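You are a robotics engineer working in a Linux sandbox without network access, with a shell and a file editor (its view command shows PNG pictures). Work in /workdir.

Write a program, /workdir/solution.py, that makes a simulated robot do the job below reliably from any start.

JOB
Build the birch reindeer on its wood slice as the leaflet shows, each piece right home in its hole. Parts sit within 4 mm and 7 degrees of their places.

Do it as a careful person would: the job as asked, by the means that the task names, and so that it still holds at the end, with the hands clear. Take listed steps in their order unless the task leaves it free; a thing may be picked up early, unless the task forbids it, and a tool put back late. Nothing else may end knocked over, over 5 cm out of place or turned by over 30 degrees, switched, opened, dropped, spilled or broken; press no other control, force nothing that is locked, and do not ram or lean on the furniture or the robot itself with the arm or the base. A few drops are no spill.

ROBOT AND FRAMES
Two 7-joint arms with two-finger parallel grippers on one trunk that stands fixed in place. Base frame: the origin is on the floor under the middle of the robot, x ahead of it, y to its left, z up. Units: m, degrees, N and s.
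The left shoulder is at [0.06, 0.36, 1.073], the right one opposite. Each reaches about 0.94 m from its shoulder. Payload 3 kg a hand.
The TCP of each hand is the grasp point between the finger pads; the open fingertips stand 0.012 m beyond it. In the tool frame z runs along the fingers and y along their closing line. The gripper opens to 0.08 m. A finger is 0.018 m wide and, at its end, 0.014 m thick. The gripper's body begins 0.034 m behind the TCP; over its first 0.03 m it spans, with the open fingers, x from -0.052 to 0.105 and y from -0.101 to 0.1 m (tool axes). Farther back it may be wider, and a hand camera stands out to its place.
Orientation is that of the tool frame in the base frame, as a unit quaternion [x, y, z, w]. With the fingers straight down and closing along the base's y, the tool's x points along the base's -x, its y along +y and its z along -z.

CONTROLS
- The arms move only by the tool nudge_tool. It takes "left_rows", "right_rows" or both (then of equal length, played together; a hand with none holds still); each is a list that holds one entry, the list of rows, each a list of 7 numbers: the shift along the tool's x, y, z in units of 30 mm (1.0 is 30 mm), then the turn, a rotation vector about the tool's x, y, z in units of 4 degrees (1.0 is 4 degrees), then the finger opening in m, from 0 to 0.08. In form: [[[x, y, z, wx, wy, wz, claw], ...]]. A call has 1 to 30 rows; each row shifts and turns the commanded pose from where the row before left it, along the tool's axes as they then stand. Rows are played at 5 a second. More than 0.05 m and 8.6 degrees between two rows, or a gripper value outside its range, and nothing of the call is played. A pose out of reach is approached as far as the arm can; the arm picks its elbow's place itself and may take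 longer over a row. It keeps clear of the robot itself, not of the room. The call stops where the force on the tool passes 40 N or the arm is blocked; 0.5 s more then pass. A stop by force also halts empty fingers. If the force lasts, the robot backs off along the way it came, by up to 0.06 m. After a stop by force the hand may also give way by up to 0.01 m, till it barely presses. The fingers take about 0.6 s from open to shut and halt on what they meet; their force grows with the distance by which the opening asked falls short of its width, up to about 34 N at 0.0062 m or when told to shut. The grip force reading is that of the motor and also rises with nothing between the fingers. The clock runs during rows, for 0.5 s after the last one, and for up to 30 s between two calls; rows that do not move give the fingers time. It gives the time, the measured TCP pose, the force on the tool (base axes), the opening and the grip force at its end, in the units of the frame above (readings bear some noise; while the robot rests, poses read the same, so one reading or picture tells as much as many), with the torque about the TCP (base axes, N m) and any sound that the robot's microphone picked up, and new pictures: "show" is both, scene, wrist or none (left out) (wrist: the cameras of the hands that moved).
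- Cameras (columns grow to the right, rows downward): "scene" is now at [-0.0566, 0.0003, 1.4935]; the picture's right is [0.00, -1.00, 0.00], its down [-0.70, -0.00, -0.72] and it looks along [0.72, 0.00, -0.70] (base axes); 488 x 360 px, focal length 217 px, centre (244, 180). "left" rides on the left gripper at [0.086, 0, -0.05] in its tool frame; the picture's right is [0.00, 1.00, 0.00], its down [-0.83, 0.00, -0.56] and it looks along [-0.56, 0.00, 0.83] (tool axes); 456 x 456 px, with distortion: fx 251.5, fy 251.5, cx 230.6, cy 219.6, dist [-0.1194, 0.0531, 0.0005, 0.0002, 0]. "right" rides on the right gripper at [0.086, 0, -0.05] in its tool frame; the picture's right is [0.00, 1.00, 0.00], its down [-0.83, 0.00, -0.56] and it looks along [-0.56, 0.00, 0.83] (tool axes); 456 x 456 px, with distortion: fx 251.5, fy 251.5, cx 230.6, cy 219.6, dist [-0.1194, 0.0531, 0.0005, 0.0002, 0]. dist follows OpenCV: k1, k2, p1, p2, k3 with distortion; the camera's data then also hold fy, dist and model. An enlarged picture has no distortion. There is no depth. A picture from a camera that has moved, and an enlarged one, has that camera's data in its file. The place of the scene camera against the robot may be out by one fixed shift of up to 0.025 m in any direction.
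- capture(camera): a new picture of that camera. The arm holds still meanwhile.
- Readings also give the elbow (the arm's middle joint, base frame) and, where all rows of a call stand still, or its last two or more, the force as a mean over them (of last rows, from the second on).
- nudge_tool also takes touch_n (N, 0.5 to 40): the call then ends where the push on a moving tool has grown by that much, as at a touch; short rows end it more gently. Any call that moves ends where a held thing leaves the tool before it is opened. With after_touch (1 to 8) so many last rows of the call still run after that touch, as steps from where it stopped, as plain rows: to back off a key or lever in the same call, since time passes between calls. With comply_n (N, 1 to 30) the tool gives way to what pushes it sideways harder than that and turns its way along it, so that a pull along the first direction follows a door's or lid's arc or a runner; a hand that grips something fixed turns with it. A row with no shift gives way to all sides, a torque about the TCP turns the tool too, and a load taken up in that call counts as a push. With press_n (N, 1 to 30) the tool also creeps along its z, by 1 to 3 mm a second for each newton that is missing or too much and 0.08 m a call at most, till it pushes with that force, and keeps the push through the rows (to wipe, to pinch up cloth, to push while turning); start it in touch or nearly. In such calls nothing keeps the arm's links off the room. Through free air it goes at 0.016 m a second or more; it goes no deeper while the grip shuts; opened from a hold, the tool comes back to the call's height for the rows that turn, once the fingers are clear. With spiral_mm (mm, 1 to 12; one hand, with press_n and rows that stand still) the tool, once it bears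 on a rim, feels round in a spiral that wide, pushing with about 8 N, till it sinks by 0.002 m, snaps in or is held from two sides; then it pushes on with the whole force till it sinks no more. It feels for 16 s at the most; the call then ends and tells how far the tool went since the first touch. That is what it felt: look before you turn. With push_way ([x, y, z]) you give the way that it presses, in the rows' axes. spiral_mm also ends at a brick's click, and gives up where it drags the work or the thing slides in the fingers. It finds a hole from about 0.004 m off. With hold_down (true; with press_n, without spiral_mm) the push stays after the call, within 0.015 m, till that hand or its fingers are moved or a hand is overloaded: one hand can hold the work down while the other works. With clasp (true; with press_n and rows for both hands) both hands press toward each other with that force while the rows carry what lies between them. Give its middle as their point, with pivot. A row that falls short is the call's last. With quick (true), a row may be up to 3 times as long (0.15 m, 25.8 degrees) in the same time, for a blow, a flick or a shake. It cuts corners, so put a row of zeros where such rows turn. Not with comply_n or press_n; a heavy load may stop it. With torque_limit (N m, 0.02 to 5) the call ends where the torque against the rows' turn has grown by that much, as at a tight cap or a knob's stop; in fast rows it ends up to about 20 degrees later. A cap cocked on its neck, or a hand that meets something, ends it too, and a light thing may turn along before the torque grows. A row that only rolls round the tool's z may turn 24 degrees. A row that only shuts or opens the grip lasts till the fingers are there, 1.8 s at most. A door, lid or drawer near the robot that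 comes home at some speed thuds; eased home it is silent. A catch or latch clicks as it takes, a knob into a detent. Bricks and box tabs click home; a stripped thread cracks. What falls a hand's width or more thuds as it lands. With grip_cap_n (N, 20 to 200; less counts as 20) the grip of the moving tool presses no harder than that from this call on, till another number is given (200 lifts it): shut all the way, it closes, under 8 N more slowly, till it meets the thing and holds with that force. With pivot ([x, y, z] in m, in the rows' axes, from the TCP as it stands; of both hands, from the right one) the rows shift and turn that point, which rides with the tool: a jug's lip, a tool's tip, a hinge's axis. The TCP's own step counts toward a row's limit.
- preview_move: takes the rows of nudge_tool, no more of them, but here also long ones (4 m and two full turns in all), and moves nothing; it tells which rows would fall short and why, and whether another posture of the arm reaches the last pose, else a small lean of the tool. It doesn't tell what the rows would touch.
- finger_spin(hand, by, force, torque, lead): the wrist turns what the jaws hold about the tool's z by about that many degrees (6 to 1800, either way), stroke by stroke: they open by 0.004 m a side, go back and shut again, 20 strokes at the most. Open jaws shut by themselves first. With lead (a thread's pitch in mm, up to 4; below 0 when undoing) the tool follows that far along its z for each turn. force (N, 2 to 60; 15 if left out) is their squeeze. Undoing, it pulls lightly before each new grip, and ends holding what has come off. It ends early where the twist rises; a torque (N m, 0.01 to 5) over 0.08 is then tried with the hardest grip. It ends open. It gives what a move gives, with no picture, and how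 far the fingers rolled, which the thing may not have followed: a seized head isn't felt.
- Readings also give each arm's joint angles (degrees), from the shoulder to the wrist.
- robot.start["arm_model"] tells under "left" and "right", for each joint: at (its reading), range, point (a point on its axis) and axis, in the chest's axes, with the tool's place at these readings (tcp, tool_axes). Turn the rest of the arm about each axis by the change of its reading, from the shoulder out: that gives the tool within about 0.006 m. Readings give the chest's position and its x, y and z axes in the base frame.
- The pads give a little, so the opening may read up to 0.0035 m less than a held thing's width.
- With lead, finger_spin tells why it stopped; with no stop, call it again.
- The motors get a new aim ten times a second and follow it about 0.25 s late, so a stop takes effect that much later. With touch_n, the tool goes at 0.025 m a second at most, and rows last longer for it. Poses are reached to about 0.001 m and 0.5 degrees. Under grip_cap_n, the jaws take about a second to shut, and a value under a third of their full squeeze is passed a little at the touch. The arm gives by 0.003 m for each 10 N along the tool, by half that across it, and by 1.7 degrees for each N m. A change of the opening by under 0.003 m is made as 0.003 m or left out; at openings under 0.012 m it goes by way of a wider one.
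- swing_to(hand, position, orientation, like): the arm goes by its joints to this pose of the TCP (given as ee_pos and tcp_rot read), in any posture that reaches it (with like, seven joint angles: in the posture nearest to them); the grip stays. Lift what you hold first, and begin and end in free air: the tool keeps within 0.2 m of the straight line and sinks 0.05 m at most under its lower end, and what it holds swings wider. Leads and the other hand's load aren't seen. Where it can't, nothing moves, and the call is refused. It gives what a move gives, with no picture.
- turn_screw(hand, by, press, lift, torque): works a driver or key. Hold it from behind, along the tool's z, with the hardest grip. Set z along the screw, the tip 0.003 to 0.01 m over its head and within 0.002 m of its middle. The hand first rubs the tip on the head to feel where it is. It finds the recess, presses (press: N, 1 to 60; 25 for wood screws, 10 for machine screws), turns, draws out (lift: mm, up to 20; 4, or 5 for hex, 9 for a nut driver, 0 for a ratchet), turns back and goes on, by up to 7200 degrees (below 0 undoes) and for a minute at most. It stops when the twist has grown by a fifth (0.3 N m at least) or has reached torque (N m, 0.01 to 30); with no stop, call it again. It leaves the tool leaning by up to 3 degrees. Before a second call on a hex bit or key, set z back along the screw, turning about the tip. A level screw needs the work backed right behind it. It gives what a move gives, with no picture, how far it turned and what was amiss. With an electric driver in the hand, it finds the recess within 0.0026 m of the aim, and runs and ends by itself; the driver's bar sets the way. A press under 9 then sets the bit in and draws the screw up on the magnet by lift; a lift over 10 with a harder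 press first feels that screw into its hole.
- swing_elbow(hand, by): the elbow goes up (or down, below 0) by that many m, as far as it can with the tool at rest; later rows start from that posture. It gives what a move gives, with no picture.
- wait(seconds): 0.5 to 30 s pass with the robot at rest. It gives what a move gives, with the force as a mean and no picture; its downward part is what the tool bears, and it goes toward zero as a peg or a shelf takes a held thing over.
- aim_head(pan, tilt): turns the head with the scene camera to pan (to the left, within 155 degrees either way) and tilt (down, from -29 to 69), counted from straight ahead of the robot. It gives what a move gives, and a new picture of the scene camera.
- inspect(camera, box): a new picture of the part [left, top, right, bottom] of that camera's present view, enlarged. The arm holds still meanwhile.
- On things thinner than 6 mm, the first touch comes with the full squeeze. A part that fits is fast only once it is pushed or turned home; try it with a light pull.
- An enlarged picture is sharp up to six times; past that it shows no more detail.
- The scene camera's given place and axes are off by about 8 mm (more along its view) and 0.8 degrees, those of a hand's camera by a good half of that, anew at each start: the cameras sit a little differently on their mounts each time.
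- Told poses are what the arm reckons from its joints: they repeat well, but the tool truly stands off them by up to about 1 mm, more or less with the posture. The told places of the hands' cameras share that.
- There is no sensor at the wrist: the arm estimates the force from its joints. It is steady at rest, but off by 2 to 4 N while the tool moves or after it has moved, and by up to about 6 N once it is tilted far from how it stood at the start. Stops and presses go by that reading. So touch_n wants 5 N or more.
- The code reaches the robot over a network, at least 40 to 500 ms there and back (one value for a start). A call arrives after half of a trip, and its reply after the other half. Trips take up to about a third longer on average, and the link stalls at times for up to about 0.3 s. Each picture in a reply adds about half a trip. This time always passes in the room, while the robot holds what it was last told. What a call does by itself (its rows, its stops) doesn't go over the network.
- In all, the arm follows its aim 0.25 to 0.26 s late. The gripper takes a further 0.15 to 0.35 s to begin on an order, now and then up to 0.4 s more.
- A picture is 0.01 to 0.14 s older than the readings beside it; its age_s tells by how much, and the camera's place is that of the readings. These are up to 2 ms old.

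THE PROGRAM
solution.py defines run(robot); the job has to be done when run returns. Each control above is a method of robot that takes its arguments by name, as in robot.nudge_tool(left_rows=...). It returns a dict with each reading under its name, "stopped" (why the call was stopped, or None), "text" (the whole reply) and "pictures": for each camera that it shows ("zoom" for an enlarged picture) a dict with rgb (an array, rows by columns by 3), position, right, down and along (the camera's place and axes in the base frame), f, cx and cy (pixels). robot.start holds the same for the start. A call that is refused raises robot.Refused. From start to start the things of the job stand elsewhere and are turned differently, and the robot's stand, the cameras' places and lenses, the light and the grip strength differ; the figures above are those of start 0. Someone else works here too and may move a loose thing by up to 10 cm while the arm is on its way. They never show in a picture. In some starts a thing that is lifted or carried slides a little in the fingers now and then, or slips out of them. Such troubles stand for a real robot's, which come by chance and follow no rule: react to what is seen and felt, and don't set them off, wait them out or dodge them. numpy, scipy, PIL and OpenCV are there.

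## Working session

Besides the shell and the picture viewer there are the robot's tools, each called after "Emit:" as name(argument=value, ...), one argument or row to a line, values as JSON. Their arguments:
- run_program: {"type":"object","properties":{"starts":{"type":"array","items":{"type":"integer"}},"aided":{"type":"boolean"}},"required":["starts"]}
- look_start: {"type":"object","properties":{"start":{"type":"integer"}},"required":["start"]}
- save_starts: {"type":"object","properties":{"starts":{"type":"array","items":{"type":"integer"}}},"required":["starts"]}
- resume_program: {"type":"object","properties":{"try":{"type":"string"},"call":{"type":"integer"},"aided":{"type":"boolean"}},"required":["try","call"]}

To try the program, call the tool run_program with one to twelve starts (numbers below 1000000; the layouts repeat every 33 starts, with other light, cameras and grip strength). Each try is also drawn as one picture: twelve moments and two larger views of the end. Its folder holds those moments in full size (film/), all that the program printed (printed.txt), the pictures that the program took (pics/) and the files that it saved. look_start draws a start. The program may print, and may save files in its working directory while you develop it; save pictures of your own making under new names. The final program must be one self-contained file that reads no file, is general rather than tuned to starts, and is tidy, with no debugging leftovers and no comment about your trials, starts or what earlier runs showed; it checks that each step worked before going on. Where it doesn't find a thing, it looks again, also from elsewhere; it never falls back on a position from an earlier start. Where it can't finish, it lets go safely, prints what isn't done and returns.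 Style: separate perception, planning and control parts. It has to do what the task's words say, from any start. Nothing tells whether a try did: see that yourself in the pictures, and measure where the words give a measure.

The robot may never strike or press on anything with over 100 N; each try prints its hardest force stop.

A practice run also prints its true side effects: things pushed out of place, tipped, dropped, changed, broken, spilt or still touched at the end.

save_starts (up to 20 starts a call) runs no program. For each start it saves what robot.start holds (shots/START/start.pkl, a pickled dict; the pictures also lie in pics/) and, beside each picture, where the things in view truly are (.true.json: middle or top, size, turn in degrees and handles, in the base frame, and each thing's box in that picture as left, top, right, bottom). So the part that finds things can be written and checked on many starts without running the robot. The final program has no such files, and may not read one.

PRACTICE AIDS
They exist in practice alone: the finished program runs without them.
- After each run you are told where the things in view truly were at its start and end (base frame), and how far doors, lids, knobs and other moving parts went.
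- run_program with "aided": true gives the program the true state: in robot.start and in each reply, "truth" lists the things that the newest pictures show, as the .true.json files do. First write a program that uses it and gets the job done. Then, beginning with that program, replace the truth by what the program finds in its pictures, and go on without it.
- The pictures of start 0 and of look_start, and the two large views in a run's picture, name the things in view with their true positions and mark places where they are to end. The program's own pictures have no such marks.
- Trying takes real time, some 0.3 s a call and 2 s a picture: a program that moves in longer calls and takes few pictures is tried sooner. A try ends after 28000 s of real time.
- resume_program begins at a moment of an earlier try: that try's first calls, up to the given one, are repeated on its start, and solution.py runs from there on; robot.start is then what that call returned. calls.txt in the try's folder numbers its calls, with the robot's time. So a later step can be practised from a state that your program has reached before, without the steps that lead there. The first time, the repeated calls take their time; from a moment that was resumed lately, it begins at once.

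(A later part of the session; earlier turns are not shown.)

```bash
cd /workdir && cat src/50_control* src/60_job*
```

```text
# ======================================================================================
# Control
# ======================================================================================

class Rig:
    """Moves the hands and takes their pictures, and keeps what is known of them up to date."""

    def __init__(self, robot):
        self.robot, start = robot, robot.start
        chest = frame(np.array(start["chest axes"]).T, start["chest position"])
        self.hands = []
        for name in ("left", "right"):
            picture = start["pictures"][name]
            lens = picture["f"], np.array([picture["cx"], picture["cy"]]), len(picture["rgb"])
            self.hands.append(Hand(name, Arm(start["arm_model"][name], chest), lens, CAMERA_MOUNT))
        self.note(start)
        self.aim = {hand: hand.tool for hand in self.hands}         # the commanded poses
        self.claw = {hand: FULLY_OPEN for hand in self.hands}       # the commanded openings

    def note(self, reply):
        for hand in self.hands:
            hand.tool = frame(Rotation.from_quat(reply[f"{hand.name}_tcp_rot"]).as_matrix(), reply[f"{hand.name}_ee_pos"])
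            hand.joints = np.radians(reply[f"{hand.name}_joint angles"])
            hand.opening = max(0.0, reply[f"{hand.name}_width"])

    def play(self, hand, poses, rest=0, **options):
        """Leads a hand through poses and lets it rest for so many rows. Any stop is a Trouble, and so is a lost load."""
        poses = list(poses) + [poses[-1]] * rest
        for first in range(0, len(poses), 30):
            path = [self.aim[hand]] + poses[first:first + 30]
            steps = [difference(a, b) for a, b in zip(path, path[1:])]
            rows = [[*(step[:3] / 0.03).tolist(), *(np.degrees(step[3:]) / 4).tolist(), float(self.claw[hand])]
                    for step in steps]
            try:
                reply = self.robot.nudge_tool(**{f"{hand.name}_rows": [rows]}, **options)
            except self.robot.Refused as reason:
                raise Trouble(f"a move of the {hand.name} hand was refused: {reason}") from None
            self.note(reply)
            stop = reply["stopped"] or ("it is out of reach" if "out of reach" in reply["text"] else None)
            self.aim[hand] = hand.tool if stop else path[-1]
            if hand.load and hand.opening < 2 * MM:
                name, hand.load = hand.load.kind.name, None
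                raise Trouble(f"the {name} is no longer in the {hand.name} hand")
            if stop:
                raise Trouble(f"the {hand.name} hand did not arrive: {stop}")

    def glide(self, hand, goal, stride, rest=0, **options):
        self.play(hand, line(self.aim[hand], goal, stride, 4.0), rest, **options)

    def push(self, hand, offset, stride, rest=0):
        self.glide(hand, moved(self.aim[hand], offset), stride, rest)

    def home_in(self, hand, goal, point, way, halts, **options):
        """Comes to a goal along a way, with halts at these distances before it. At each it takes out what
        friction in the joints leaves of an error, as judged at a point that rides with the tool."""
        bias, lever = np.zeros(3), apply(inverse(goal), point)
        for halt in (*halts, 0.0):
            target = moved(goal, -halt * way)
            self.glide(hand, moved(target, bias), 5 * MM, **options)
            bias += 0.75 * (apply(target, lever) - apply(hand.tool, lever))

    def set_fingers(self, hand, opening):
        if abs(self.claw[hand] - opening) > 0.1 * MM or opening > hand.opening + 2 * MM:
            self.claw[hand] = opening
            self.play(hand, [self.aim[hand]])

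    def picture(self, hand, box):
        zoom = self.robot.inspect(camera=hand.name, box=[int(side) for side in box])["pictures"]["zoom"]
        solids = hand.solids(hand.tool)[:-1] + [s for h in self.hands if h is not hand for s in h.solids(h.tool)]
        return View(zoom["rgb"].astype(np.float32), zoom["f"], np.array([zoom["cx"], zoom["cy"]]) - 0.5,
                    hand.tool, hand.mount, solids)

    def wide_picture(self, hand):
        """All that a hand's camera sees beyond the fingers."""
        _, (middle, _), width = hand.lens
        side = 3 * width // 4
        return self.picture(hand, [middle - side // 2, 0, middle - side // 2 + side, side])

    def close_up(self, hand, points, margin):
        """An enlarged picture of these points and a margin around them."""
        focal, _, width = hand.lens
        pixels, depth = hand.outlook(hand.tool).project(points)
        low, high = np.clip([pixels.min(0), pixels.max(0)], 0, width)
        side = int(np.clip((high - low).max() + 2 * margin * focal / np.median(depth), width / 6 + 1, width))
        corner = np.clip((low + high - side) / 2, 0, width - side).astype(int)
        return self.picture(hand, [*corner, *(corner + side)])


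# ======================================================================================
# The job
# ======================================================================================

GATE = 2 * MM               # how far before its hole a part is lined up
LEAST_SUPPORT = 0.42        # below this a sighting is not believed


class Builder:
    """Carries out the leaflet's steps, checks each, and starts over from what it sees when one goes wrong."""

    def __init__(self, robot):
        self.rig = Rig(robot)
        self.world = World(*self.rig.hands)
        self.prepared = self.approved = False

    @property
    def open_seats(self):
        return [seat for seat in SEATS if seat not in self.world.built]

    @property
    def holder(self):
        return next((hand for hand in self.world.hands if hand.load), None)

    def work(self):
        setbacks = collections.Counter()
        while not self.approved and sum(setbacks.values()) < 14 and max(setbacks.values(), default=0) < 6:
            try:
                if not self.prepared:
                    self.prepare()
                elif setbacks:
                    self.take_stock(setbacks[len(self.world.built)])
                while self.open_seats:
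                    self.add(self.open_seats[0])
                self.approve()
            except Trouble as trouble:
                print(f"Setback: {trouble}.")
                setbacks[len(self.world.built)] += 1

    def wind_up(self):
        """Lets go safely, draws the hands back and tells how things stand."""
        for hand in self.world.hands:
            try:
                if hand.load:
                    self.put_down(hand)
                self.park(hand)
            except Trouble as trouble:
                print(f"Not done: clearing the {hand.name} hand, as {trouble}.")
        if self.approved:
            print("The reindeer is built, and every piece was seen in its place.")
        else:
            print("Not done:", ", ".join(seat.kind.name for seat in self.open_seats) or "the final check")

    # ---------- moving about ----------

    def travel(self, hand, goal, floor=0.11):
        self.rig.play(hand, plan_route(self.world, hand, goal, (25 if hand.load else 42) * MM, floor), rest=4)

    def visit(self, hand, goals, floor=0.11):
        """Goes to those of the goals in turn to which there is a free way, and yields at each."""
        for goal in goals:
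            with contextlib.suppress(NoRoute):
                self.travel(hand, goal, floor)
                yield hand

    def park(self, hand, floor=0.11):
        if not hand.load:
            if gap(hand.tool, parking(self.world, hand))[0] > 0.02:
                self.travel(hand, parking(self.world, hand), floor)
            self.rig.set_fingers(hand, FULLY_OPEN)

    def take(self, hand, tool, grip):
        """Comes in along the fingers and shuts them on a part; backs out again if that does not feel right."""
        before = tool @ shift(z=-APPROACH)
        self.rig.glide(hand, before, 8 * MM)
        try:
            self.rig.home_in(hand, tool, tool[:3, 3], tool[:3, 2], (8 * MM, 3 * MM), touch_n=12)
            self.rig.set_fingers(hand, 0.0)
            if not max(grip.width - 5 * MM, 2 * MM) < hand.opening < grip.width + 2 * MM:
                raise Trouble(f"the fingers shut to {hand.opening / MM:.1f} mm, not to {grip.width / MM:.0f} mm")
        except Trouble:
            self.rig.set_fingers(hand, grip.opening)
            self.rig.glide(hand, before, 8 * MM)
            raise

    def let_go(self, hand, opening):
        hand.load = None
        self.rig.set_fingers(hand, opening)
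        if hand.opening < opening - 3 * MM:
            self.rig.play(hand, [self.rig.aim[hand]], rest=4)
        self.rig.glide(hand, self.rig.aim[hand] @ shift(z=-APPROACH), 8 * MM, rest=3)

    # ---------- finding things ----------

    def prepare(self):
        """Finds the slice, tunes both cameras on it, finds all else, and decides which way the reindeer faces."""
        world = self.world
        views = self.look_over_table()
        survey = Survey([view for _, view in views], world.table)
        found = survey.find({SLICE: 1}, [], world.foreign)
        if not found:
            raise Trouble("the wood slice is not to be seen")
        world.slice, world.clutter = found[0], survey.clutter(found)
        poses = [self.tune_camera(hand) for hand in world.hands]
        world.slice.pose = twisted(poses[0], difference(*poses) / 2)
        world.table = world.slice.position[2] - SLICE.rests[0][2, 3]
        self.find_parts([replace(view, mount=hand.mount) for hand, view in views])
        world.slice.pose = plan_facing(world)
        self.prepared = True

    def look_over_table(self):
        views, floor = [], TALLEST + 0.02
        for hand in self.world.hands:
            self.park(self.world.other(hand), floor)
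            self.rig.set_fingers(hand, FULLY_OPEN)
            for _ in self.visit(hand, survey_stations(self.world, hand), floor):
                views.append((hand, self.rig.wide_picture(hand)))
        return views

    def tune_camera(self, hand):
        """Learns how a camera sits on its hand from views of the slice, and gives the slice's pose."""
        world = self.world
        self.park(world.other(hand))
        tools = varied(plan_outlooks(world, hand, world.slice.position, (0.18, 0.24), 45 * MM, 6), 6)
        views = [self.rig.close_up(hand, world.slice.points, 15 * MM) for _ in self.visit(hand, tools)]
        pose = world.slice.pose
        for leeway in (UNTUNED_LEEWAY, ARMS_LEEWAY):
            sightings = {view: measure([EdgeFinder(view, [])], SLICE, pose, leeway) for view in views}
            sightings = {view: sighting for view, sighting in sightings.items() if sighting.support > LEAST_SUPPORT}
            if len(sightings) < 4:
                raise Trouble(f"the {hand.name} camera shows the slice too seldom")
            mount, pose, misfit = calibrate(list(sightings), list(sightings.values()))
            views = [replace(view, mount=mount) for view in views]
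        if misfit > 0.8 * MM:
            raise Trouble(f"the {hand.name} camera's views of the slice disagree by {misfit / MM:.1f} mm")
        hand.mount = mount
        return pose

    def find_parts(self, views):
        world, survey = self.world, Survey(views, self.world.table)
        wanted = {kind: kind.count - sum(t.kind is kind for t in world.reindeer) for kind in KINDS}
        world.loose = survey.find(wanted, world.reindeer, world.foreign)
        world.clutter = survey.clutter(world.things())
        if not len(world.foreign) and len(world.loose) == sum(wanted.values()):
            world.foreign = world.clutter

    def take_stock(self, failures):
        """After a setback: finds out anew where the reindeer is, what is on it, and where the loose parts are."""
        world = self.world
        if self.holder and failures < 3:
            self.back_away(self.holder)
            self.find_reindeer(world.other(self.holder))
            return
        if self.holder:
            self.park(world.other(self.holder))
            self.put_down(self.holder)
        views = [view for _, view in self.look_over_table()]
        self.find_reindeer(world.hands[failures % 2], views)
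        self.find_parts(views)

    def back_away(self, hand):
        """Takes a loaded hand up and towards its shoulder, out of the other camera's way."""
        inward = unit((hand.arm.shoulder - self.world.slice.position) * (1, 1, 0))
        spot = self.world.slice.position + 0.16 * inward + 0.2 * Z
        self.travel(hand, frame(hand.tool[:3, :3], spot))

    def find_reindeer(self, hand, wide_views=()):
        world = self.world
        self.park(world.other(hand))
        self.rig.set_fingers(hand, FULLY_OPEN)
        if not wide_views:
            tools = varied(plan_outlooks(world, hand, world.slice.position, (0.4,), 80 * MM, lowest=50), 3)
            wide_views = [self.rig.wide_picture(hand) for _ in self.visit(hand, tools, 0.2)]
        for found in Survey(wide_views, world.table).find({SLICE: 1}, [], world.foreign):
            offset = (found.position - world.slice.position) * (1, 1, 0)
            if np.linalg.norm(offset) > 8 * MM:
                world.move_together(world.reindeer, moved(world.slice.pose, offset))
        self.review(hand)

    def review(self, hand):
        """Looks at the reindeer from two sides and brings the list of its parts up to date. Gives their faults."""
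        world, views, faults = self.world, self.look_at_reindeer(hand), {}
        for seat in self.open_seats:
            seen = self.sight(seat, world.settled_in(seat), views)
            if seen.samples < 40 or seen.support < 0.55:
                break
            world.built[seat] = Thing(seat.kind, seen.pose)
            print(f"The {seat.kind.name} is in its hole after all.")
        hidden_neck = any(seat.kind is HEAD for seat in world.built)
        for seat in [seat for seat in SEATS if seat in world.built and not (seat.kind is NECK and hidden_neck)]:
            faults[seat] = self.check(seat, views) if world.bears(seat) else None
            if faults[seat] is None:
                print(f"The {seat.kind.name} is no longer in its place.")
                del world.built[seat], faults[seat]
        return faults

    def look_at_reindeer(self, hand):
        """Finds where the reindeer stands as a whole, and gives views of it that agree with that."""
        world, views = self.world, []
        for _ in self.visit(hand, plan_review(world, hand)):
            whole = joined(world.reindeer)
            view = self.rig.close_up(hand, np.concatenate([whole.points] + [world.place_of(seat).points
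                                                                            for seat in self.open_seats[:1]]), 20 * MM)
            finder = EdgeFinder(view, world.blockers(world.reindeer) + (self.holder.held.solids if self.holder else []))
            seen = measure([finder], whole.kind, whole.pose, GUIDE_LEEWAY)
            if seen.support < 0.45 and not views:
                seen = max((measure([finder], whole.kind, whole.pose @ turn(Z, a), GUIDE_LEEWAY) for a in range(0, 360, 9)),
                           key=lambda s: s.support - 0.0003 * gap(s.pose, whole.pose)[1])
            if seen.support > 0.35:
                if not views:
                    world.move_together(world.reindeer, seen.pose)
                views.append(replace(view, tool=world.slice.pose @ inverse(seen.pose) @ view.tool))
        if not views:
            raise Trouble("the slice and what stands on it are not to be seen where they were")
        return views

    def sight(self, seat, part, views):
        """Measures a part that is thought to be in its seat."""
        leeway = (WOBBLE_LEEWAY if seat.kind is HEAD else SEATED_LEEWAY).about(part.pose)
        return measure([EdgeFinder(view, self.world.blockers([part])) for view in views], seat.kind, part.pose, leeway)

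    def check(self, seat, views):
        """How far a part stands out of its hole and is turned in it; None if it is not there."""
        world = self.world
        part, place = world.built[seat], world.place_of(seat)
        seen = self.sight(seat, part, views)
        if seen.samples < 25:
            return 0.0, 0.0
        if seen.support < 0.3:
            return None
        world.move_together(world.riding_on(part) if seat.kind is HEAD else [part], seen.pose)
        return (part.tip - place.tip) @ place.pose[:3, 2], heading(part.pose[:3, 0] @ place.pose[:3, :3]) * (not seat.kind.spins)

    def examine(self, hand, part):
        """Measures a loose part from where the hand stands."""
        world = self.world
        finder = EdgeFinder(self.rig.close_up(hand, part.points, 14 * MM), world.blockers([part]))
        rest = part.kind.rests[0]
        standing = angle_between(part.pose[:3, 2], Z) < 3 and abs(part.position[2] - world.table - rest[2, 3]) < 3 * MM
        guesses = look_alikes(part)
        if standing:
            guesses = [shift(*g[:2, 3], world.table) @ turn(Z, heading(g[:3, 0])) @ rest for g in guesses]
        seen = max((measure([finder], part.kind, guess, STANDING_LEEWAY if standing else FALLEN_LEEWAY) for guess in guesses),
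                   key=lambda s: s.support)
        if seen.support < LEAST_SUPPORT:
            raise Trouble(f"the {part.kind.name} is not where it was")
        part.pose = seen.pose

    # ---------- one step of the leaflet ----------

    def add(self, seat):
        if self.holder and self.holder.load.kind is not seat.kind:
            self.put_down(self.holder)
        for _ in range(5):
            if not self.holder:
                self.fetch(seat)
        if not self.holder:
            raise Trouble(f"the {seat.kind.name} could not be taken up")
        self.put_in(self.holder, seat)
        print(f"The {seat.kind.name} is in.")

    def fetch(self, seat):
        """Takes up a part for a seat. Ends with empty hands if the part lies otherwise than thought, or needs a stopover."""
        world, rig = self.world, self.rig
        part, transfer = plan_fetch(world, seat)
        if not np.isfinite(transfer.cost):
            raise Trouble(f"no way was found to bring the {seat.kind.name} to its place" if part
                          else f"no {seat.kind.name} is to be seen")
        hand, planned = transfer.hand, part.pose
        self.park(world.other(hand))
        rig.set_fingers(hand, transfer.grip.opening)
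        self.travel(hand, transfer.tool @ shift(z=-APPROACH))
        self.examine(hand, part)
        tool = part.pose @ inverse(planned) @ transfer.tool
        if gap(tool, transfer.tool)[0] > 6 * MM or gap(tool, transfer.tool)[1] > 6:
            return
        self.take(hand, tool, transfer.grip)
        world.loose.remove(part)
        hand.load, hand.origin = centred(part.at(inverse(hand.tool)), transfer.grip), part
        rig.push(hand, 30 * MM * Z, 6 * MM)
        for grip in transfer.passes:
            self.pass_on(self.holder, grip)
        if transfer.stopover is not None:
            self.put_down(hand, transfer.stopover)

    def put_down(self, hand, pose=None):
        """Sets what a hand holds on the table, or back into its block."""
        world, rig = self.world, self.rig
        part = Thing(hand.load.kind, plan_put_down(world, hand) if pose is None else pose)
        stand, = plan_stands(space_of(world, hand), hand, part, [hand.grip])
        if stand.tool is None:
            raise Trouble(f"the {part.kind.name} cannot be put down as it is held")
        part, drop = hand.load.at(stand.tool), (19 if part.kind in (LEG, ANTLER) else 3) * MM
        self.travel(hand, moved(stand.tool, (drop + 20 * MM) * Z))
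        with contextlib.suppress(Trouble):
            self.weigh_up(hand, [rig.close_up(hand, hand.held.points, 10 * MM)])
        rig.home_in(hand, moved(part.pose @ inverse(hand.load.pose), drop * Z), part.tip + drop * Z, -Z, (6 * MM, 3 * MM))
        with contextlib.suppress(Trouble):
            rig.glide(hand, moved(rig.aim[hand], -drop * Z), 1.3 * MM, touch_n=8)
        world.loose.append(part)
        self.let_go(hand, hand.grip.opening if hand.load else FULLY_OPEN)

    def pass_on(self, giver, grip):
        """Has the other hand take a part over by a given grip."""
        world, taker = self.world, self.world.other(giver)
        self.park(taker)
        self.travel(giver, plan_meeting(world, giver, grip))
        self.rig.set_fingers(taker, grip.opening)
        self.travel(taker, giver.held.pose @ grip.pose @ shift(z=-APPROACH))
        self.weigh_up(giver, [self.rig.close_up(giver, giver.held.points, 10 * MM)])
        finder = EdgeFinder(self.rig.close_up(taker, giver.held.points, 10 * MM), world.blockers())
        seen = measure([finder], giver.load.kind, giver.held.pose, PASSING_LEEWAY.about(giver.tool))
        if seen.support < 0.35:
            raise Trouble(f"the {taker.name} camera does not show the {giver.load.kind.name} in the other hand")
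        self.take(taker, seen.pose @ grip.pose, grip)
        taker.load, taker.origin = centred(Thing(giver.load.kind, inverse(taker.tool) @ seen.pose), grip), giver.origin
        self.let_go(giver, giver.grip.opening)
        self.park(giver)

    def weigh_up(self, hand, views):
        """Measures how a part sits in the fingers."""
        finders, kind = [EdgeFinder(view, self.world.blockers()) for view in views], hand.load.kind
        seen = measure(finders, kind, hand.held.pose, LOAD_LEEWAY.about(hand.tool))
        if seen.support < 0.6:
            slid = measure(finders, kind, hand.held.pose, SLID_LEEWAY.about(hand.tool))
            seen = slid if slid.support > seen.support + 0.05 else seen
        if seen.support < 0.35:
            raise Trouble(f"the pictures do not show how the {kind.name} sits in the fingers")
        hand.load = Thing(kind, inverse(hand.tool) @ seen.pose)

    def line_up(self, hand, seat, witness):
        """Measures a seat and the part for it in the same pictures. Gives the error of the witness's arm."""
        world, guides = self.world, self.world.guides(seat)
        guide, mouth = joined(guides), world.place_of(seat).mouth
        points = np.concatenate([guide.points[np.linalg.norm(guide.points - mouth, axis=1) < 55 * MM], hand.held.points])
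        blockers, mouth = world.blockers(guides) + hand.held.solids, apply(inverse(guide.pose), mouth)
        leeway = WOBBLE_LEEWAY.about(guide.pose) if seat.parent is HEAD else GUIDE_LEEWAY
        views, error = [self.rig.close_up(hand, points, 8 * MM)], np.zeros(3)
        seen = measure([EdgeFinder(views[0], blockers)], guide.kind, guide.pose, leeway)
        if seen.support < LEAST_SUPPORT:
            raise Trouble(f"the {guide.kind.name} is not where it was")
        if witness:
            view = self.rig.close_up(witness, points, 8 * MM)
            also = measure([EdgeFinder(view, blockers)], guide.kind, seen.pose, replace(leeway, shifts=ARMS_LEEWAY.shifts))
            if also.support > LEAST_SUPPORT:
                error = apply(seen.pose, mouth) - apply(also.pose, mouth)
                views.append(replace(view, tool=moved(view.tool, error)))
                seen = fit([EdgeFinder(view, blockers) for view in views], guide.kind, seen.pose, seen.pose, leeway)
        world.move_together(world.riding_on(guides[0]), seen.pose)
        self.weigh_up(hand, views)
        return error

    def put_in(self, hand, seat):
        """Brings a held part before its hole, lines it up by sight, slides it home and lets go."""
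        world, witness = self.world, None
        for attempt in range(6):
            place = world.place_of(seat)
            stand, = plan_stands(Space(world), hand, place, [hand.grip], True)
            if not np.isfinite(stand.cost):
                raise Trouble(f"the {seat.kind.name} cannot be put in as it is held")
            turned = frame((inverse(place.pose) @ stand.tool @ hand.load.pose)[:3, :3])
            self.park(world.other(hand))
            self.travel(hand, plan_peek(world, hand, seat, moved(stand.tool, (seat.kind.entry + GATE) * place.pose[:3, 2])))
            witness = next(self.visit(world.other(hand), plan_witness(world, hand, world.guides(seat))[:12]), None)
            error = self.line_up(hand, seat, witness)
            home = world.place_of(seat).pose @ turned @ inverse(hand.load.pose)
            if gap(home, stand.tool)[0] < 7 * MM and gap(home, stand.tool)[1] < 5:
                if self.slide_in(hand, seat, home, witness):
                    break
        else:
            raise Trouble(f"the {seat.kind.name} does not go into its hole")
        world.built[seat] = part = world.settled_in(seat)
        self.let_go(hand, hand.grip.opening)
        views = [self.rig.close_up(h, part.points, 10 * MM) for h in (hand, witness) if h]
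        fault = self.check(seat, views[:1] + [replace(view, tool=moved(view.tool, error)) for view in views[1:]])
        if fault is None:
            del world.built[seat]
            raise Trouble(f"the {seat.kind.name} is not in its hole")
        if fault[0] > 2.5 * MM:
            self.correct(seat, fault)

    def slide_in(self, hand, seat, home, witness):
        """Slides a part into its hole in short stages; backs out and gives False if it does not enter."""
        rig, place = self.rig, self.world.place_of(seat)
        out, entry = place.pose[:3, 2], seat.kind.entry
        gate = moved(home, (entry + GATE) * out)
        over = moved(gate, max(8 * MM, (hand.tool[:3, 3] - gate[:3, 3]) @ out) * out)
        rig.play(hand, line(rig.aim[hand], over, 8 * MM, 2.0))
        rig.home_in(hand, gate, place.mouth, -out, np.array((7, 4.5, 3, 1.5) if seat.snug else (5, 2)) * MM)
        aim, depth = rig.aim[hand], -GATE
        stages = np.linspace(4.5 * MM, entry - SHORT_OF_HOME, int(entry / (6 * MM)) + 1)
        try:
            for stage in stages:
                rig.glide(hand, moved(aim, -(GATE + stage) * out), 1.3 * MM)
                depth = entry - (hand.tool[:3, 3] - home[:3, 3]) @ out
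                if stage - depth > 2 * MM:
                    break
                if seat.snug and stage == stages[0] and not self.has_entered(hand, seat, witness):
                    depth = 0.0
                    break
        except Trouble:
            if not hand.load:
                raise
        if depth < 5 * MM:
            rig.glide(hand, over, 2.5 * MM)
            return False
        rig.push(hand, max(0.0, (hand.tool[:3, 3] - rig.aim[hand][:3, 3]) @ out - 0.5 * MM) * out, 2 * MM)
        return True

    def has_entered(self, hand, seat, witness):
        """Whether pictures show the part's plug in the hole, rather than pushing the work away or giving way itself."""
        self.line_up(hand, seat, witness)
        place = self.world.place_of(seat)
        offset = (hand.held.tip - place.mouth) @ place.pose[:3, :3]
        return np.hypot(offset[0], offset[1]) < 2 * MM and offset[2] < -2.2 * MM

    def correct(self, seat, fault):
        """Takes hold of a part in its hole, to turn it straight and push it home."""
        world, part, (proud, twist) = self.world, self.world.built[seat], fault
        space, grips = Space(world, [part]), usable_grips(seat.kind)
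        _, hand, grip, tool = min(((stand.cost + grip.cost, hand, grip, stand.tool) for hand in world.hands
                                   for grip, stand in zip(grips, plan_stands(space, hand, part, grips))), key=lambda o: o[0])
        if tool is None:
            raise Trouble(f"the {seat.kind.name} is not home and cannot be reached")
        self.park(world.other(hand))
        self.rig.set_fingers(hand, grip.opening)
        self.travel(hand, tool @ shift(z=-APPROACH))
        finder = EdgeFinder(self.rig.close_up(hand, part.points, 10 * MM), world.blockers([part]))
        seen = Thing(seat.kind, measure([finder], seat.kind, part.pose, ARMS_LEEWAY).pose)
        self.take(hand, seen.pose @ inverse(part.pose) @ tool, grip)
        axis = frame(seen.pose[:3, :3], seen.tip)
        change = axis @ shift(z=-max(0.0, proud - SHORT_OF_HOME)) @ turn(Z, -twist) @ inverse(axis)
        try:
            self.rig.play(hand, line(self.rig.aim[hand], change @ self.rig.aim[hand], 0.7 * MM, 0.7), rest=2)
            world.move_together(world.riding_on(part), change @ part.pose)
        finally:
            self.let_go(hand, grip.opening)

    def approve(self):
        """Looks the finished reindeer over, and mends what is not right home or not straight."""
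        world = self.world
        for attempt in range(4):
            hand = sorted(world.hands, key=lambda h: np.linalg.norm(h.arm.shoulder - world.slice.position))[attempt % 2]
            self.park(world.other(hand))
            self.rig.set_fingers(hand, FULLY_OPEN)
            faults = self.review(hand)
            if self.open_seats:
                raise Trouble("a part has come off again")
            wrong = [seat for seat, (proud, twist) in faults.items()
                     if proud > 2.5 * MM or (seat.kind is HEAD and abs(twist) > 2)]
            if not wrong:
                self.approved = True
                return
            self.correct(wrong[0], faults[wrong[0]])
        raise Trouble(f"the {wrong[0].kind.name} does not stay right in its place")


def run(robot):
    builder = Builder(robot)
    try:
        builder.work()
    finally:
        builder.wind_up()
```

View /workdir/runs/020_start53/film.png

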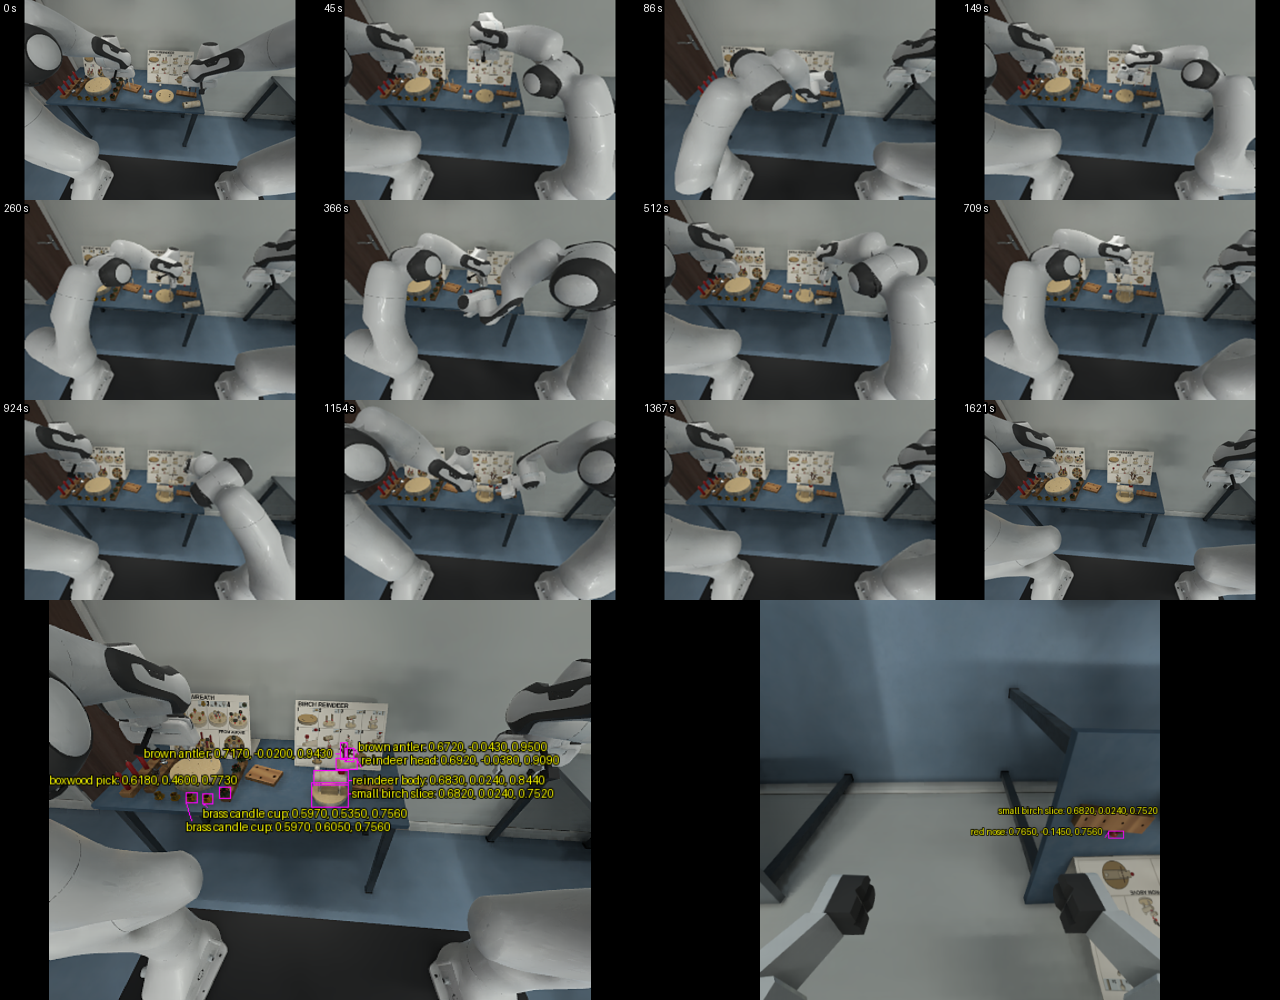

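```bash
cd /workdir && cat dev/rec2.py && awk '$0 ~ /^\[?(8[0-9][0-9]|9[0-9][0-9]|10[0-9][0-9])/' runs/020_start53/log.txt | head -150; ls runs/020_start53
```

```text
# ---- development only ----
import pickle, time, traceback, sys
np.set_printoptions(precision=2, suppress=True, linewidth=200)
class Rec:
    def __init__(s, robot):
        s._r = robot; s.start = robot.start; s.Refused = robot.Refused; s.calls = [('start', {}, s._slim(robot.start))]; s.t = 0; s.pics = 0; s.truth = []
    def _slim(s, r):
        o = {k: v for k, v in r.items() if k not in ('pictures',)}
        o['pictures'] = {c: {**{k: v for k, v in p.items() if k != 'rgb'}, 'png': cv2.imencode('.jpg', p['rgb'][..., ::-1], [cv2.IMWRITE_JPEG_QUALITY, 97, cv2.IMWRITE_JPEG_SAMPLING_FACTOR, cv2.IMWRITE_JPEG_SAMPLING_FACTOR_444])[1]} for c, p in (r.get('pictures') or {}).items()}
        return o
    def __getattr__(s, n):
        f = getattr(s._r, n)
        def g(**kw):
            r = f(**kw); s.calls.append((n, kw, s._slim(r))); s.t = r.get('t', s.t); s.pics += n == 'inspect'
            if r.get('truth'): s.truth = r['truth']
            extra = [l for l in r['text'].split('\n') if any(w in l for w in ('stopped', 'sound', 'heard', 'reach', 'thud', 'click', 'block', 'clear of'))]
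            if extra: log('   !!', len(s.calls) - 1, [l[:200] for l in extra])
            return r
        return g
REC = None; LOG = []; MEAS = []
def log(*a): LOG.append(f'{REC.t:6.1f} ' + ' '.join(str(x) for x in a))
_print = print
def print(*a): log('>>', *a); _print(f'[{REC.t:.0f}]', *a)
def _wrap(owner, name, fmt):
    f = owner[name] if isinstance(owner, dict) else getattr(owner, name)
    def g(*a, **k):
        t0 = time.process_time(); r = f(*a, **k); m = fmt(r, *a, **k)
        if m: log(name, m, f'({time.process_time() - t0:.1f}s)' if time.process_time() - t0 > 1.5 else '')
        return r
    owner.__setitem__(name, g) if isinstance(owner, dict) else setattr(owner, name, g)
def _lw(l): return next((n[:-7] for n, v in globals().items() if n.endswith('_LEEWAY') and v.shifts == l.shifts and v.turns == l.turns), '?')
def _m(r, finders, kind, guess, leeway):
    d = np.r_[(r.pose[:3, 3] - guess[:3, 3]) @ leeway.axes / MM, np.degrees(Rotation.from_matrix(r.pose[:3, :3] @ guess[:3, :3].T).as_rotvec()) @ leeway.axes]
    MEAS.append(dict(t=REC.t, name=kind.name, lw=_lw(leeway), guess=guess, pose=r.pose, support=r.support, axes=leeway.axes, kind=kind.name if kind in KINDS else [kind.solids, kind.edges, kind.rounded] and None,
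                     views=[dict(pic=f.view.pic if hasattr(f.view, 'pic') else PICS.get(id(f.view.image)), tool=f.view.tool, mount=f.view.mount, dots=f.view.project(f.visible_edge(kind, r.pose)[:, 0])[0].astype('f4'),
                                 blockers=[(b.low, b.high, b.pose, b.round_axes, b.radius) for b in f.blockers] if kind in KINDS else None) for f in finders]))
    return f'#{len(MEAS) - 1} {kind.name} {_lw(leeway)} x{len(finders)} sup {r.support:.2f} n{r.samples} d {d[:3].round(1)} {d[3:].round(1)}'
PICS = {}; KEEP = []
def _p(r, *a): PICS[id(r.image)] = len(REC.calls) - 1; KEEP.append(r.image)
G = globals()
_wrap(G, 'measure', _m); _wrap(Rig, 'picture', _p)
_wrap(G, 'calibrate', lambda r, *a: f'{(difference(CAMERA_MOUNT, r[0]) * np.r_[[1e3] * 3, [57.3] * 3])} slice {r[1][:3, 3] * 1e3} {heading(r[1][:3, 0]):.1f} rms {r[2] * 1e3:.2f}')
def _tr(t): return 'NONE' if not np.isfinite(t.cost) else f"{t.hand.name} {t.cost:.1f} tilt {angle_between(t.tool[:3, 2], -Z):.0f} grip {t.grip.pose[:3, 3] * 1e3} " + 'P' * len(t.passes) + ('S' if t.stopover is not None else '')
_wrap(G, 'plan_fetch', lambda r, w, seat: f'{seat.kind.name} {_tr(r[1])}')
_wrap(G, 'plan_facing', lambda r, w: f'{heading(r[:3, 0]):.0f}')
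_wrap(Builder, 'line_up', lambda r, b, h, seat, w: 'NO WITNESS' if w is None else f'eye-tip {(((w.tool @ CAMERA_MOUNT)[:3, 3] - h.held.tip) * 1e3).round()} arm err {(r * 1e3).round(1)} load {difference(h.load.pose, np.eye(4))[:3] * 1e3}')
_wrap(G, 'plan_peek', lambda r, w, h, seat, gate: f'{(r - gate)[:3, 3] * 1e3} tilt {angle_between(r[:3, 2], -Z):.0f}')
_wrap(G, 'plan_review', lambda r, w, h: f'{[((t @ CAMERA_MOUNT)[:3, 3] - w.slice.position).round(2) for t in r]}')
_wrap(Survey, 'find', lambda r, s, *a: ' '.join(f'{t.kind.name}{(t.position * 1e3).round().astype(int)}{heading(t.pose[:3, 0]):.0f}' + ('' if t.pose[2, 2] > 0.99 else '!') for t in r))
GOAL = [None, None]
def _s(r, rig, hand, goal, point, *a, **k): GOAL[:] = goal, point; return f'miss {(apply(hand.tool @ inverse(goal), point) - point) * 1e3} {gap(goal, hand.tool)[1]:.2f}'
_wrap(Rig, 'home_in', _s)
def _g(r, rig, hand, goal, stride, *a, **k):
    if stride < 1.4 * MM: return f'at {((apply(hand.tool @ inverse(GOAL[0]), GOAL[1]) - GOAL[1]) * 1e3).round(1)} lag {((hand.tool - rig.aim[hand])[:3, 3] * 1e3).round(1)} F {REC.calls[-1][2][hand.name + "_ft_force"]} w {hand.opening * 1e3:.1f}'
_wrap(Rig, 'glide', _g)
_wrap(Builder, 'take', lambda r, b, hand, *a: f'width {hand.opening * 1e3:.1f}')
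_wrap(Builder, 'check', lambda r, b, seat, v: f'{seat.kind.name} ' + ('GONE' if r is None else f'proud {r[0] * 1e3:.1f} twist {r[1]:.1f}'))
_wrap(Builder, 'slide_in', lambda r, *a: str(r))
_wrap(Builder, 'has_entered', lambda r, b, hand, seat, w: f'{r} {(hand.held.tip - b.world.place_of(seat).mouth) @ b.world.place_of(seat).pose[:3, :3] * 1e3}')
WORLDS = []
def _w(r, b, *a):
    w = b.world; WORLDS.append(dict(t=REC.t, table=w.table, clutter=w.clutter.astype('f4'), things=[(t.kind.name, t.pose) for t in w.things()], mounts=[h.mount for h in w.hands]))
_wrap(Builder, 'find_parts', _w)
STATES = []
def _t(t): return t and (t.kind.name, t.pose)
def snapshot(b, why):
    w = b.world
    STATES.append(dict(why=why, t=REC.t, call=len(REC.calls) - 1, table=w.table, slice=_t(w.slice), built={SEATS.index(s): _t(t) for s, t in w.built.items()}, loose=[_t(t) for t in w.loose], clutter=w.clutter, foreign=w.foreign,
                       hands=[dict(tool=h.tool, joints=h.joints, opening=h.opening, mount=h.mount, load=_t(h.load), origin=_t(h.origin), aim=b.rig.aim[h], claw=b.rig.claw[h]) for h in w.hands]))
def restore(b, s):
    K = {k.name: k for k in KINDS}; T = lambda t: t and Thing(K[t[0]], t[1]); w = b.world
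    w.table, w.slice, w.built, w.loose, w.clutter, w.foreign = s['table'], T(s['slice']), {SEATS[i]: T(t) for i, t in s['built'].items()}, [T(t) for t in s['loose']], s['clutter'], s['foreign']
    for h, d in zip(w.hands, s['hands']):
        h.tool, h.joints, h.opening, h.mount, h.load, h.origin, b.rig.aim[h], b.rig.claw[h] = d['tool'], d['joints'], d['opening'], d['mount'], T(d['load']), T(d['origin']), d['aim'], d['claw']
    b.prepared = True
def _before(name):
    f = getattr(Builder, name)
    def g(b, *a):
        why = name + ''.join(' ' + x.kind.name for x in a if isinstance(x, Seat)); snapshot(b, why); log(f'-- S{len(STATES) - 1} call {len(REC.calls) - 1}', why); return f(b, *a)
    setattr(Builder, name, g)
for _n in ('fetch', 'put_in', 'approve', 'take_stock', 'pass_on', 'put_down', 'correct'): _before(_n)
RESUME = None
_init = Builder.__init__
def _i(b, robot):
    if RESUME: robot.start = {**RESUME[0], **{k: v for k, v in robot.start.items() if k != 'pictures'}}
    _init(b, robot)
    if RESUME: restore(b, RESUME[1])
Builder.__init__ = _i
_run = run
def run(robot):
    global REC
    REC = Rec(robot); t0 = time.time()
    try: _run(REC)
    except Exception: print(traceback.format_exc()[-1500:])
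    finally:
        _print(f'real {time.time() - t0:.0f}s cpu {time.process_time():.0f}s calls {len(REC.calls)} pics {REC.pics}')
        open('log.txt', 'w').write('\n'.join(LOG)); pickle.dump(REC.calls, open('calls.pkl', 'wb')); pickle.dump((MEAS, WORLDS), open('meas.pkl', 'wb')); pickle.dump(STATES, open('states.pkl', 'wb'))
1000.8 home_in miss [-0.14  0.21 -0.58] 0.14 
1002.3 take width 18.4 
1004.4 -- S31 call 427 put_in nose
1004.4 plan_peek [-25.99 -11.97  -1.33] tilt 65 
1017.0 measure #114 head WOBBLE x1 sup 0.31 n113 d [-1.6 -1.9 -2.3] [ 5.2  3.6 -0.1] 
1017.0 >> Setback: the head is not where it was.
1017.0 -- S32 call 430 take_stock
1043.3 find slice[683  23 763]80 
1043.3 plan_review [array([-0.17,  0.18,  0.25]), array([0.15, 0.03, 0.35])] (2.9s)
1052.0 measure #115 slice GUIDE x1 sup 0.33 n1105 d [-0.8  1.2 -0.4] [0.5 0.1 0.8] 
1052.0 measure #116 slice GUIDE x1 sup 0.33 n1105 d [-0.8  1.2 -0.4] [0.5 0.1 0.8] 
1052.0 measure #117 slice GUIDE x1 sup 0.32 n1105 d [-0.8  1.3 -0.3] [ 0.4  0.  -8.2] 
1052.0 measure #118 slice GUIDE x1 sup 0.20 n1085 d [-1.6  1.4  0.5] [ 0.2  0.1 -0.6] 
1052.0 measure #119 slice GUIDE x1 sup 0.20 n1067 d [-2.   1.   1.1] [-0.1 -0.   1.4] 
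1052.0 measure #120 slice GUIDE x1 sup 0.18 n1026 d [-1.2  1.5  0. ] [0.5 0.  1.2] 
1052.0 measure #121 slice GUIDE x1 sup 0.20 n1007 d [-1.3  1.2  0.2] [ 0.3 -0.6  2.2] 
1052.0 measure #122 slice GUIDE x1 sup 0.19 n1026 d [-1.1  1.3 -0.3] [0.1 0.2 3.4] 
1052.0 measure #123 slice GUIDE x1 sup 0.19 n1035 d [-0.3  2.1 -0.1] [ 0.7 -0.2  1.1] 
1052.0 measure #124 slice GUIDE x1 sup 0.19 n1053 d [-1.3  1.2  0.1] [ 0.  -0.1  3.7] 
1052.0 measure #125 slice GUIDE x1 sup 0.21 n1057 d [-1.4  1.4  0.4] [0.1 0.2 1. ] 
1052.0 measure #126 slice GUIDE x1 sup 0.21 n1034 d [-1.6  1.4  1.1] [-0.1  0.2 -0.9] 
1052.0 measure #127 slice GUIDE x1 sup 0.20 n973 d [-0.9  1.5  0. ] [ 0.3  0.1 -0.5] 
1052.0 measure #128 slice GUIDE x1 sup 0.19 n979 d [-1.4  1.4  0.2] [ 0.3  0.  -2.7] 
1052.0 measure #129 slice GUIDE x1 sup 0.19 n963 d [ 1.1 -5.   0.5] [-0.   0.1 -1. ] 
1052.0 measure #130 slice GUIDE x1 sup 0.20 n891 d [-0.7  1.3 -0.5] [ 0.  -0.2  1.7] 
1052.0 measure #131 slice GUIDE x1 sup 0.19 n890 d [-0.3  1.1 -0.3] [-0.3  0.2  0.9] 
1052.0 measure #132 slice GUIDE x1 sup 0.24 n701 d [7.2 4.7 0.6] [-0.1  0.2  1.6] 
1052.0 measure #133 slice GUIDE x1 sup 0.24 n744 d [ 0.6  1.5 -0.2] [ 0.1 -0.2  1.1] 
1052.0 measure #134 slice GUIDE x1 sup 0.21 n821 d [-0.5  1.1 -0.4] [0.2 0.  0.5] 
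1052.0 measure #135 slice GUIDE x1 sup 0.23 n913 d [ 1.9  2.3 -0.5] [-0.1 -0.1  2.5] 
1052.0 measure #136 slice GUIDE x1 sup 0.31 n977 d [-0.8  1.1 -0.6] [ 0.5 -0.   0.8] 
1052.0 measure #137 slice GUIDE x1 sup 0.32 n979 d [-0.3  0.7 -0.8] [ 0.3 -0.4 -8.3] 
1052.0 measure #138 slice GUIDE x1 sup 0.19 n1001 d [-1.5  1.1  0.1] [-0.  -0.   0.3] 
1052.0 measure #139 slice GUIDE x1 sup 0.21 n954 d [-1.3  1.7  0.3] [0.1 0.6 3.3] 
1052.0 measure #140 slice GUIDE x1 sup 0.18 n924 d [-1.2  1.2 -0.2] [-0.2 -0.1  0.2] 
1052.0 measure #141 slice GUIDE x1 sup 0.22 n870 d [-0.9  1.4 -0.5] [-0.2 -0.   3.3] 
1052.0 measure #142 slice GUIDE x1 sup 0.19 n925 d [-1.3  1.5  0.2] [ 0.2  0.3 -0.3] 
1052.0 measure #143 slice GUIDE x1 sup 0.19 n959 d [-1.5  1.5  0.2] [ 0.6 -0.1 -1.2] 
1052.0 measure #144 slice GUIDE x1 sup 0.16 n1047 d [-1.5  1.3  0.1] [ 0.2  0.  -0.4] 
1052.0 measure #145 slice GUIDE x1 sup 0.17 n1086 d [-1.7  1.6  0.5] [ 0.4  0.2 -0.5] 
1052.0 measure #146 slice GUIDE x1 sup 0.18 n1092 d [-1.6  1.5  0.5] [ 0.1  0.4 -0.2] 
1052.0 measure #147 slice GUIDE x1 sup 0.19 n1063 d [0.4 2.  0.2] [ 0.3 -0.1  1.4] 
1052.0 measure #148 slice GUIDE x1 sup 0.19 n1052 d [-0.6  2.  -0.8] [-0.4  0.1  0.4] 
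1052.0 measure #149 slice GUIDE x1 sup 0.20 n920 d [ 0.1  1.7 -0.5] [-0.3  0.1 -0.5] 
1052.0 measure #150 slice GUIDE x1 sup 0.24 n851 d [ 6.8  2.9 -0.1] [-0.1 -0.   1.5] 
1052.0 measure #151 slice GUIDE x1 sup 0.25 n950 d [7.9 3.4 0.1] [-0.1  0.5  2.8] 
1052.0 measure #152 slice GUIDE x1 sup 0.26 n1006 d [6.7 5.  0.2] [-0.5  0.4 -1.3] 
1052.0 measure #153 slice GUIDE x1 sup 0.19 n1021 d [-0.6  1.5  0.2] [-0.1  0.1  0.3] 
1052.0 measure #154 slice GUIDE x1 sup 0.19 n1047 d [-0.9  1.2  0.1] [-0.2  0.3  0.3] 
1052.0 measure #155 slice GUIDE x1 sup 0.32 n1103 d [-0.5  1.1 -0.2] [ 0.4 -0.3  9.6] 
1088.1 measure #156 slice GUIDE x1 sup 0.28 n957 d [0.4 0.8 0. ] [ 0.6 -0.1  0.6] 
1088.1 measure #157 slice GUIDE x1 sup 0.28 n957 d [0.4 0.8 0. ] [ 0.6 -0.1  0.6] 
1088.1 measure #158 slice GUIDE x1 sup 0.27 n955 d [ 0.1  0.5 -0.4] [ 0.4 -0.2 -8.2] 
1088.1 measure #159 slice GUIDE x1 sup 0.19 n917 d [ 0.1  0.2 -0.1] [ 0.2 -0.1 -0.7] 
1088.1 measure #160 slice GUIDE x1 sup 0.24 n905 d [ 0.7 -2.3  0.2] [ 0.  -0.3  0.7] 
1088.1 measure #161 slice GUIDE x1 sup 0.24 n884 d [-1.6  1.   0.1] [ 0.5  0.1 -3.3] 
1088.1 measure #162 slice GUIDE x1 sup 0.24 n837 d [2.3 0.1 0.1] [ 0.1 -0.3 -4.9] 
1088.1 measure #163 slice GUIDE x1 sup 0.23 n813 d [ 0.8  1.1 -0.1] [-0.  -0.1 -5.5] 
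1088.1 measure #164 slice GUIDE x1 sup 0.21 n823 d [ 0.9  0.6 -0. ] [ 0.2 -0.4 -0.2] 
1088.1 measure #165 slice GUIDE x1 sup 0.23 n808 d [ 2.7  0.2 -0.1] [ 0.3  0.2 -3.5] 
1088.1 measure #166 slice GUIDE x1 sup 0.21 n846 d [ 1.4  0.3 -0.2] [ 0.  -0.6  0.7] 
1088.1 measure #167 slice GUIDE x1 sup 0.22 n855 d [ 1.   0.7 -0.2] [ 0.3 -0.3  0. ] 
1088.1 measure #168 slice GUIDE x1 sup 0.22 n840 d [ 1.5  1.1 -0.2] [-0.2  0.2  1.7] 
1088.1 measure #169 slice GUIDE x1 sup 0.23 n847 d [ 1.6  0.3 -0.4] [ 0.6  0.3 -1.1] 
1088.1 measure #170 slice GUIDE x1 sup 0.22 n844 d [ 2.5  0.3 -0.8] [ 0.6 -0.  -2.5] 
1088.1 measure #171 slice GUIDE x1 sup 0.16 n853 d [ 1.   0.9 -0.1] [ 0.3 -0.2 -0.1] 
1088.1 measure #172 slice GUIDE x1 sup 0.15 n868 d [1. 1. 0.] [ 0.4 -0.1  0. ] 
1088.1 measure #173 slice GUIDE x1 sup 0.15 n855 d [0.9 1.2 0.1] [ 0.2 -0.2 -0.8] 
1088.1 measure #174 slice GUIDE x1 sup 0.17 n770 d [ 0.8  0.9 -0.1] [ 0.4 -0.1  0.4] 
1088.1 measure #175 slice GUIDE x1 sup 0.16 n779 d [0.1 0.8 0.1] [-0.  -0.4 -0.4] 
1088.1 measure #176 slice GUIDE x1 sup 0.25 n853 d [0.2 0.6 0.3] [-0.1  0.2  9.8] 
1088.1 measure #177 slice GUIDE x1 sup 0.29 n863 d [0.7 0.8 0.1] [ 0.4 -0.4  0.9] 
1088.1 measure #178 slice GUIDE x1 sup 0.26 n862 d [0.2 0.7 0. ] [ 0.4 -0.3 -7.3] 
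1088.1 measure #179 slice GUIDE x1 sup 0.22 n885 d [-1.4 -2.2  0.2] [ 0.1 -0.3  2.1] 
1088.1 measure #180 slice GUIDE x1 sup 0.23 n874 d [ 3.8 -0.5 -0. ] [ 0.   0.1 -1.2] 
1088.1 measure #181 slice GUIDE x1 sup 0.22 n911 d [-0.2  0.6 -0. ] [ 0.  -0.1 -1.6] 
1088.1 measure #182 slice GUIDE x1 sup 0.22 n944 d [ 0.5  0.6 -0.1] [ 0.2 -0.2  0.1] 
1088.1 measure #183 slice GUIDE x1 sup 0.26 n926 d [ 1.2  1.2 -0.1] [ 0.3  0.4 -2.2] 
1088.1 measure #184 slice GUIDE x1 sup 0.27 n931 d [0.7 0.7 0.1] [ 0.1 -0.2  0.5] 
1088.1 measure #185 slice GUIDE x1 sup 0.29 n913 d [-0.1  0.7  0.2] [ 0.  -0.2 -0.9] 
1088.1 measure #186 slice GUIDE x1 sup 0.32 n924 d [0.6 0.7 0.2] [ 0.1 -0.1  0.1] 
1088.1 measure #187 slice GUIDE x1 sup 0.30 n919 d [ 0.3  0.7 -0.3] [ 0.1 -0.1  0.2] 
1088.1 measure #188 slice GUIDE x1 sup 0.30 n883 d [0.5 0.8 0.1] [ 0.1 -0.2  0.2] 
1088.1 measure #189 slice GUIDE x1 sup 0.27 n888 d [ 0.8  0.9 -0.2] [ 0.3 -0.3 -0.3] 
1088.1 measure #190 slice GUIDE x1 sup 0.24 n910 d [ 0.8  1.  -0. ] [-0.1  0.  -0.5] 
1088.1 measure #191 slice GUIDE x1 sup 0.20 n931 d [ 0.2  0.7 -0.1] [-0.  -0.2  0.4] 
1088.1 measure #192 slice GUIDE x1 sup 0.18 n949 d [ 0.3  0.6 -0.1] [ 0.3 -0.  -0.1] 
1088.1 measure #193 slice GUIDE x1 sup 0.17 n951 d [0.5 0.8 0. ] [0.1 0.1 0. ] 
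1088.1 measure #194 slice GUIDE x1 sup 0.15 n970 d [0.5 0.6 0.3] [ 0.2 -0.3  0.2] 
1088.1 measure #195 slice GUIDE x1 sup 0.15 n972 d [0.  0.6 0. ] [ 0.3 -0.1 -0.3] 
1088.1 measure #196 slice GUIDE x1 sup 0.28 n960 d [ 1.5  0.7 -0.1] [ 0.4 -1.   9.2] 
1088.1 >> Setback: the slice and what stands on it are not to be seen where they were.
1088.1 -- S33 call 442 take_stock
calls.pkl
calls.txt
film
film.png
log.txt
meas.pkl
pics
printed.txt
solution.py
states.pkl
```

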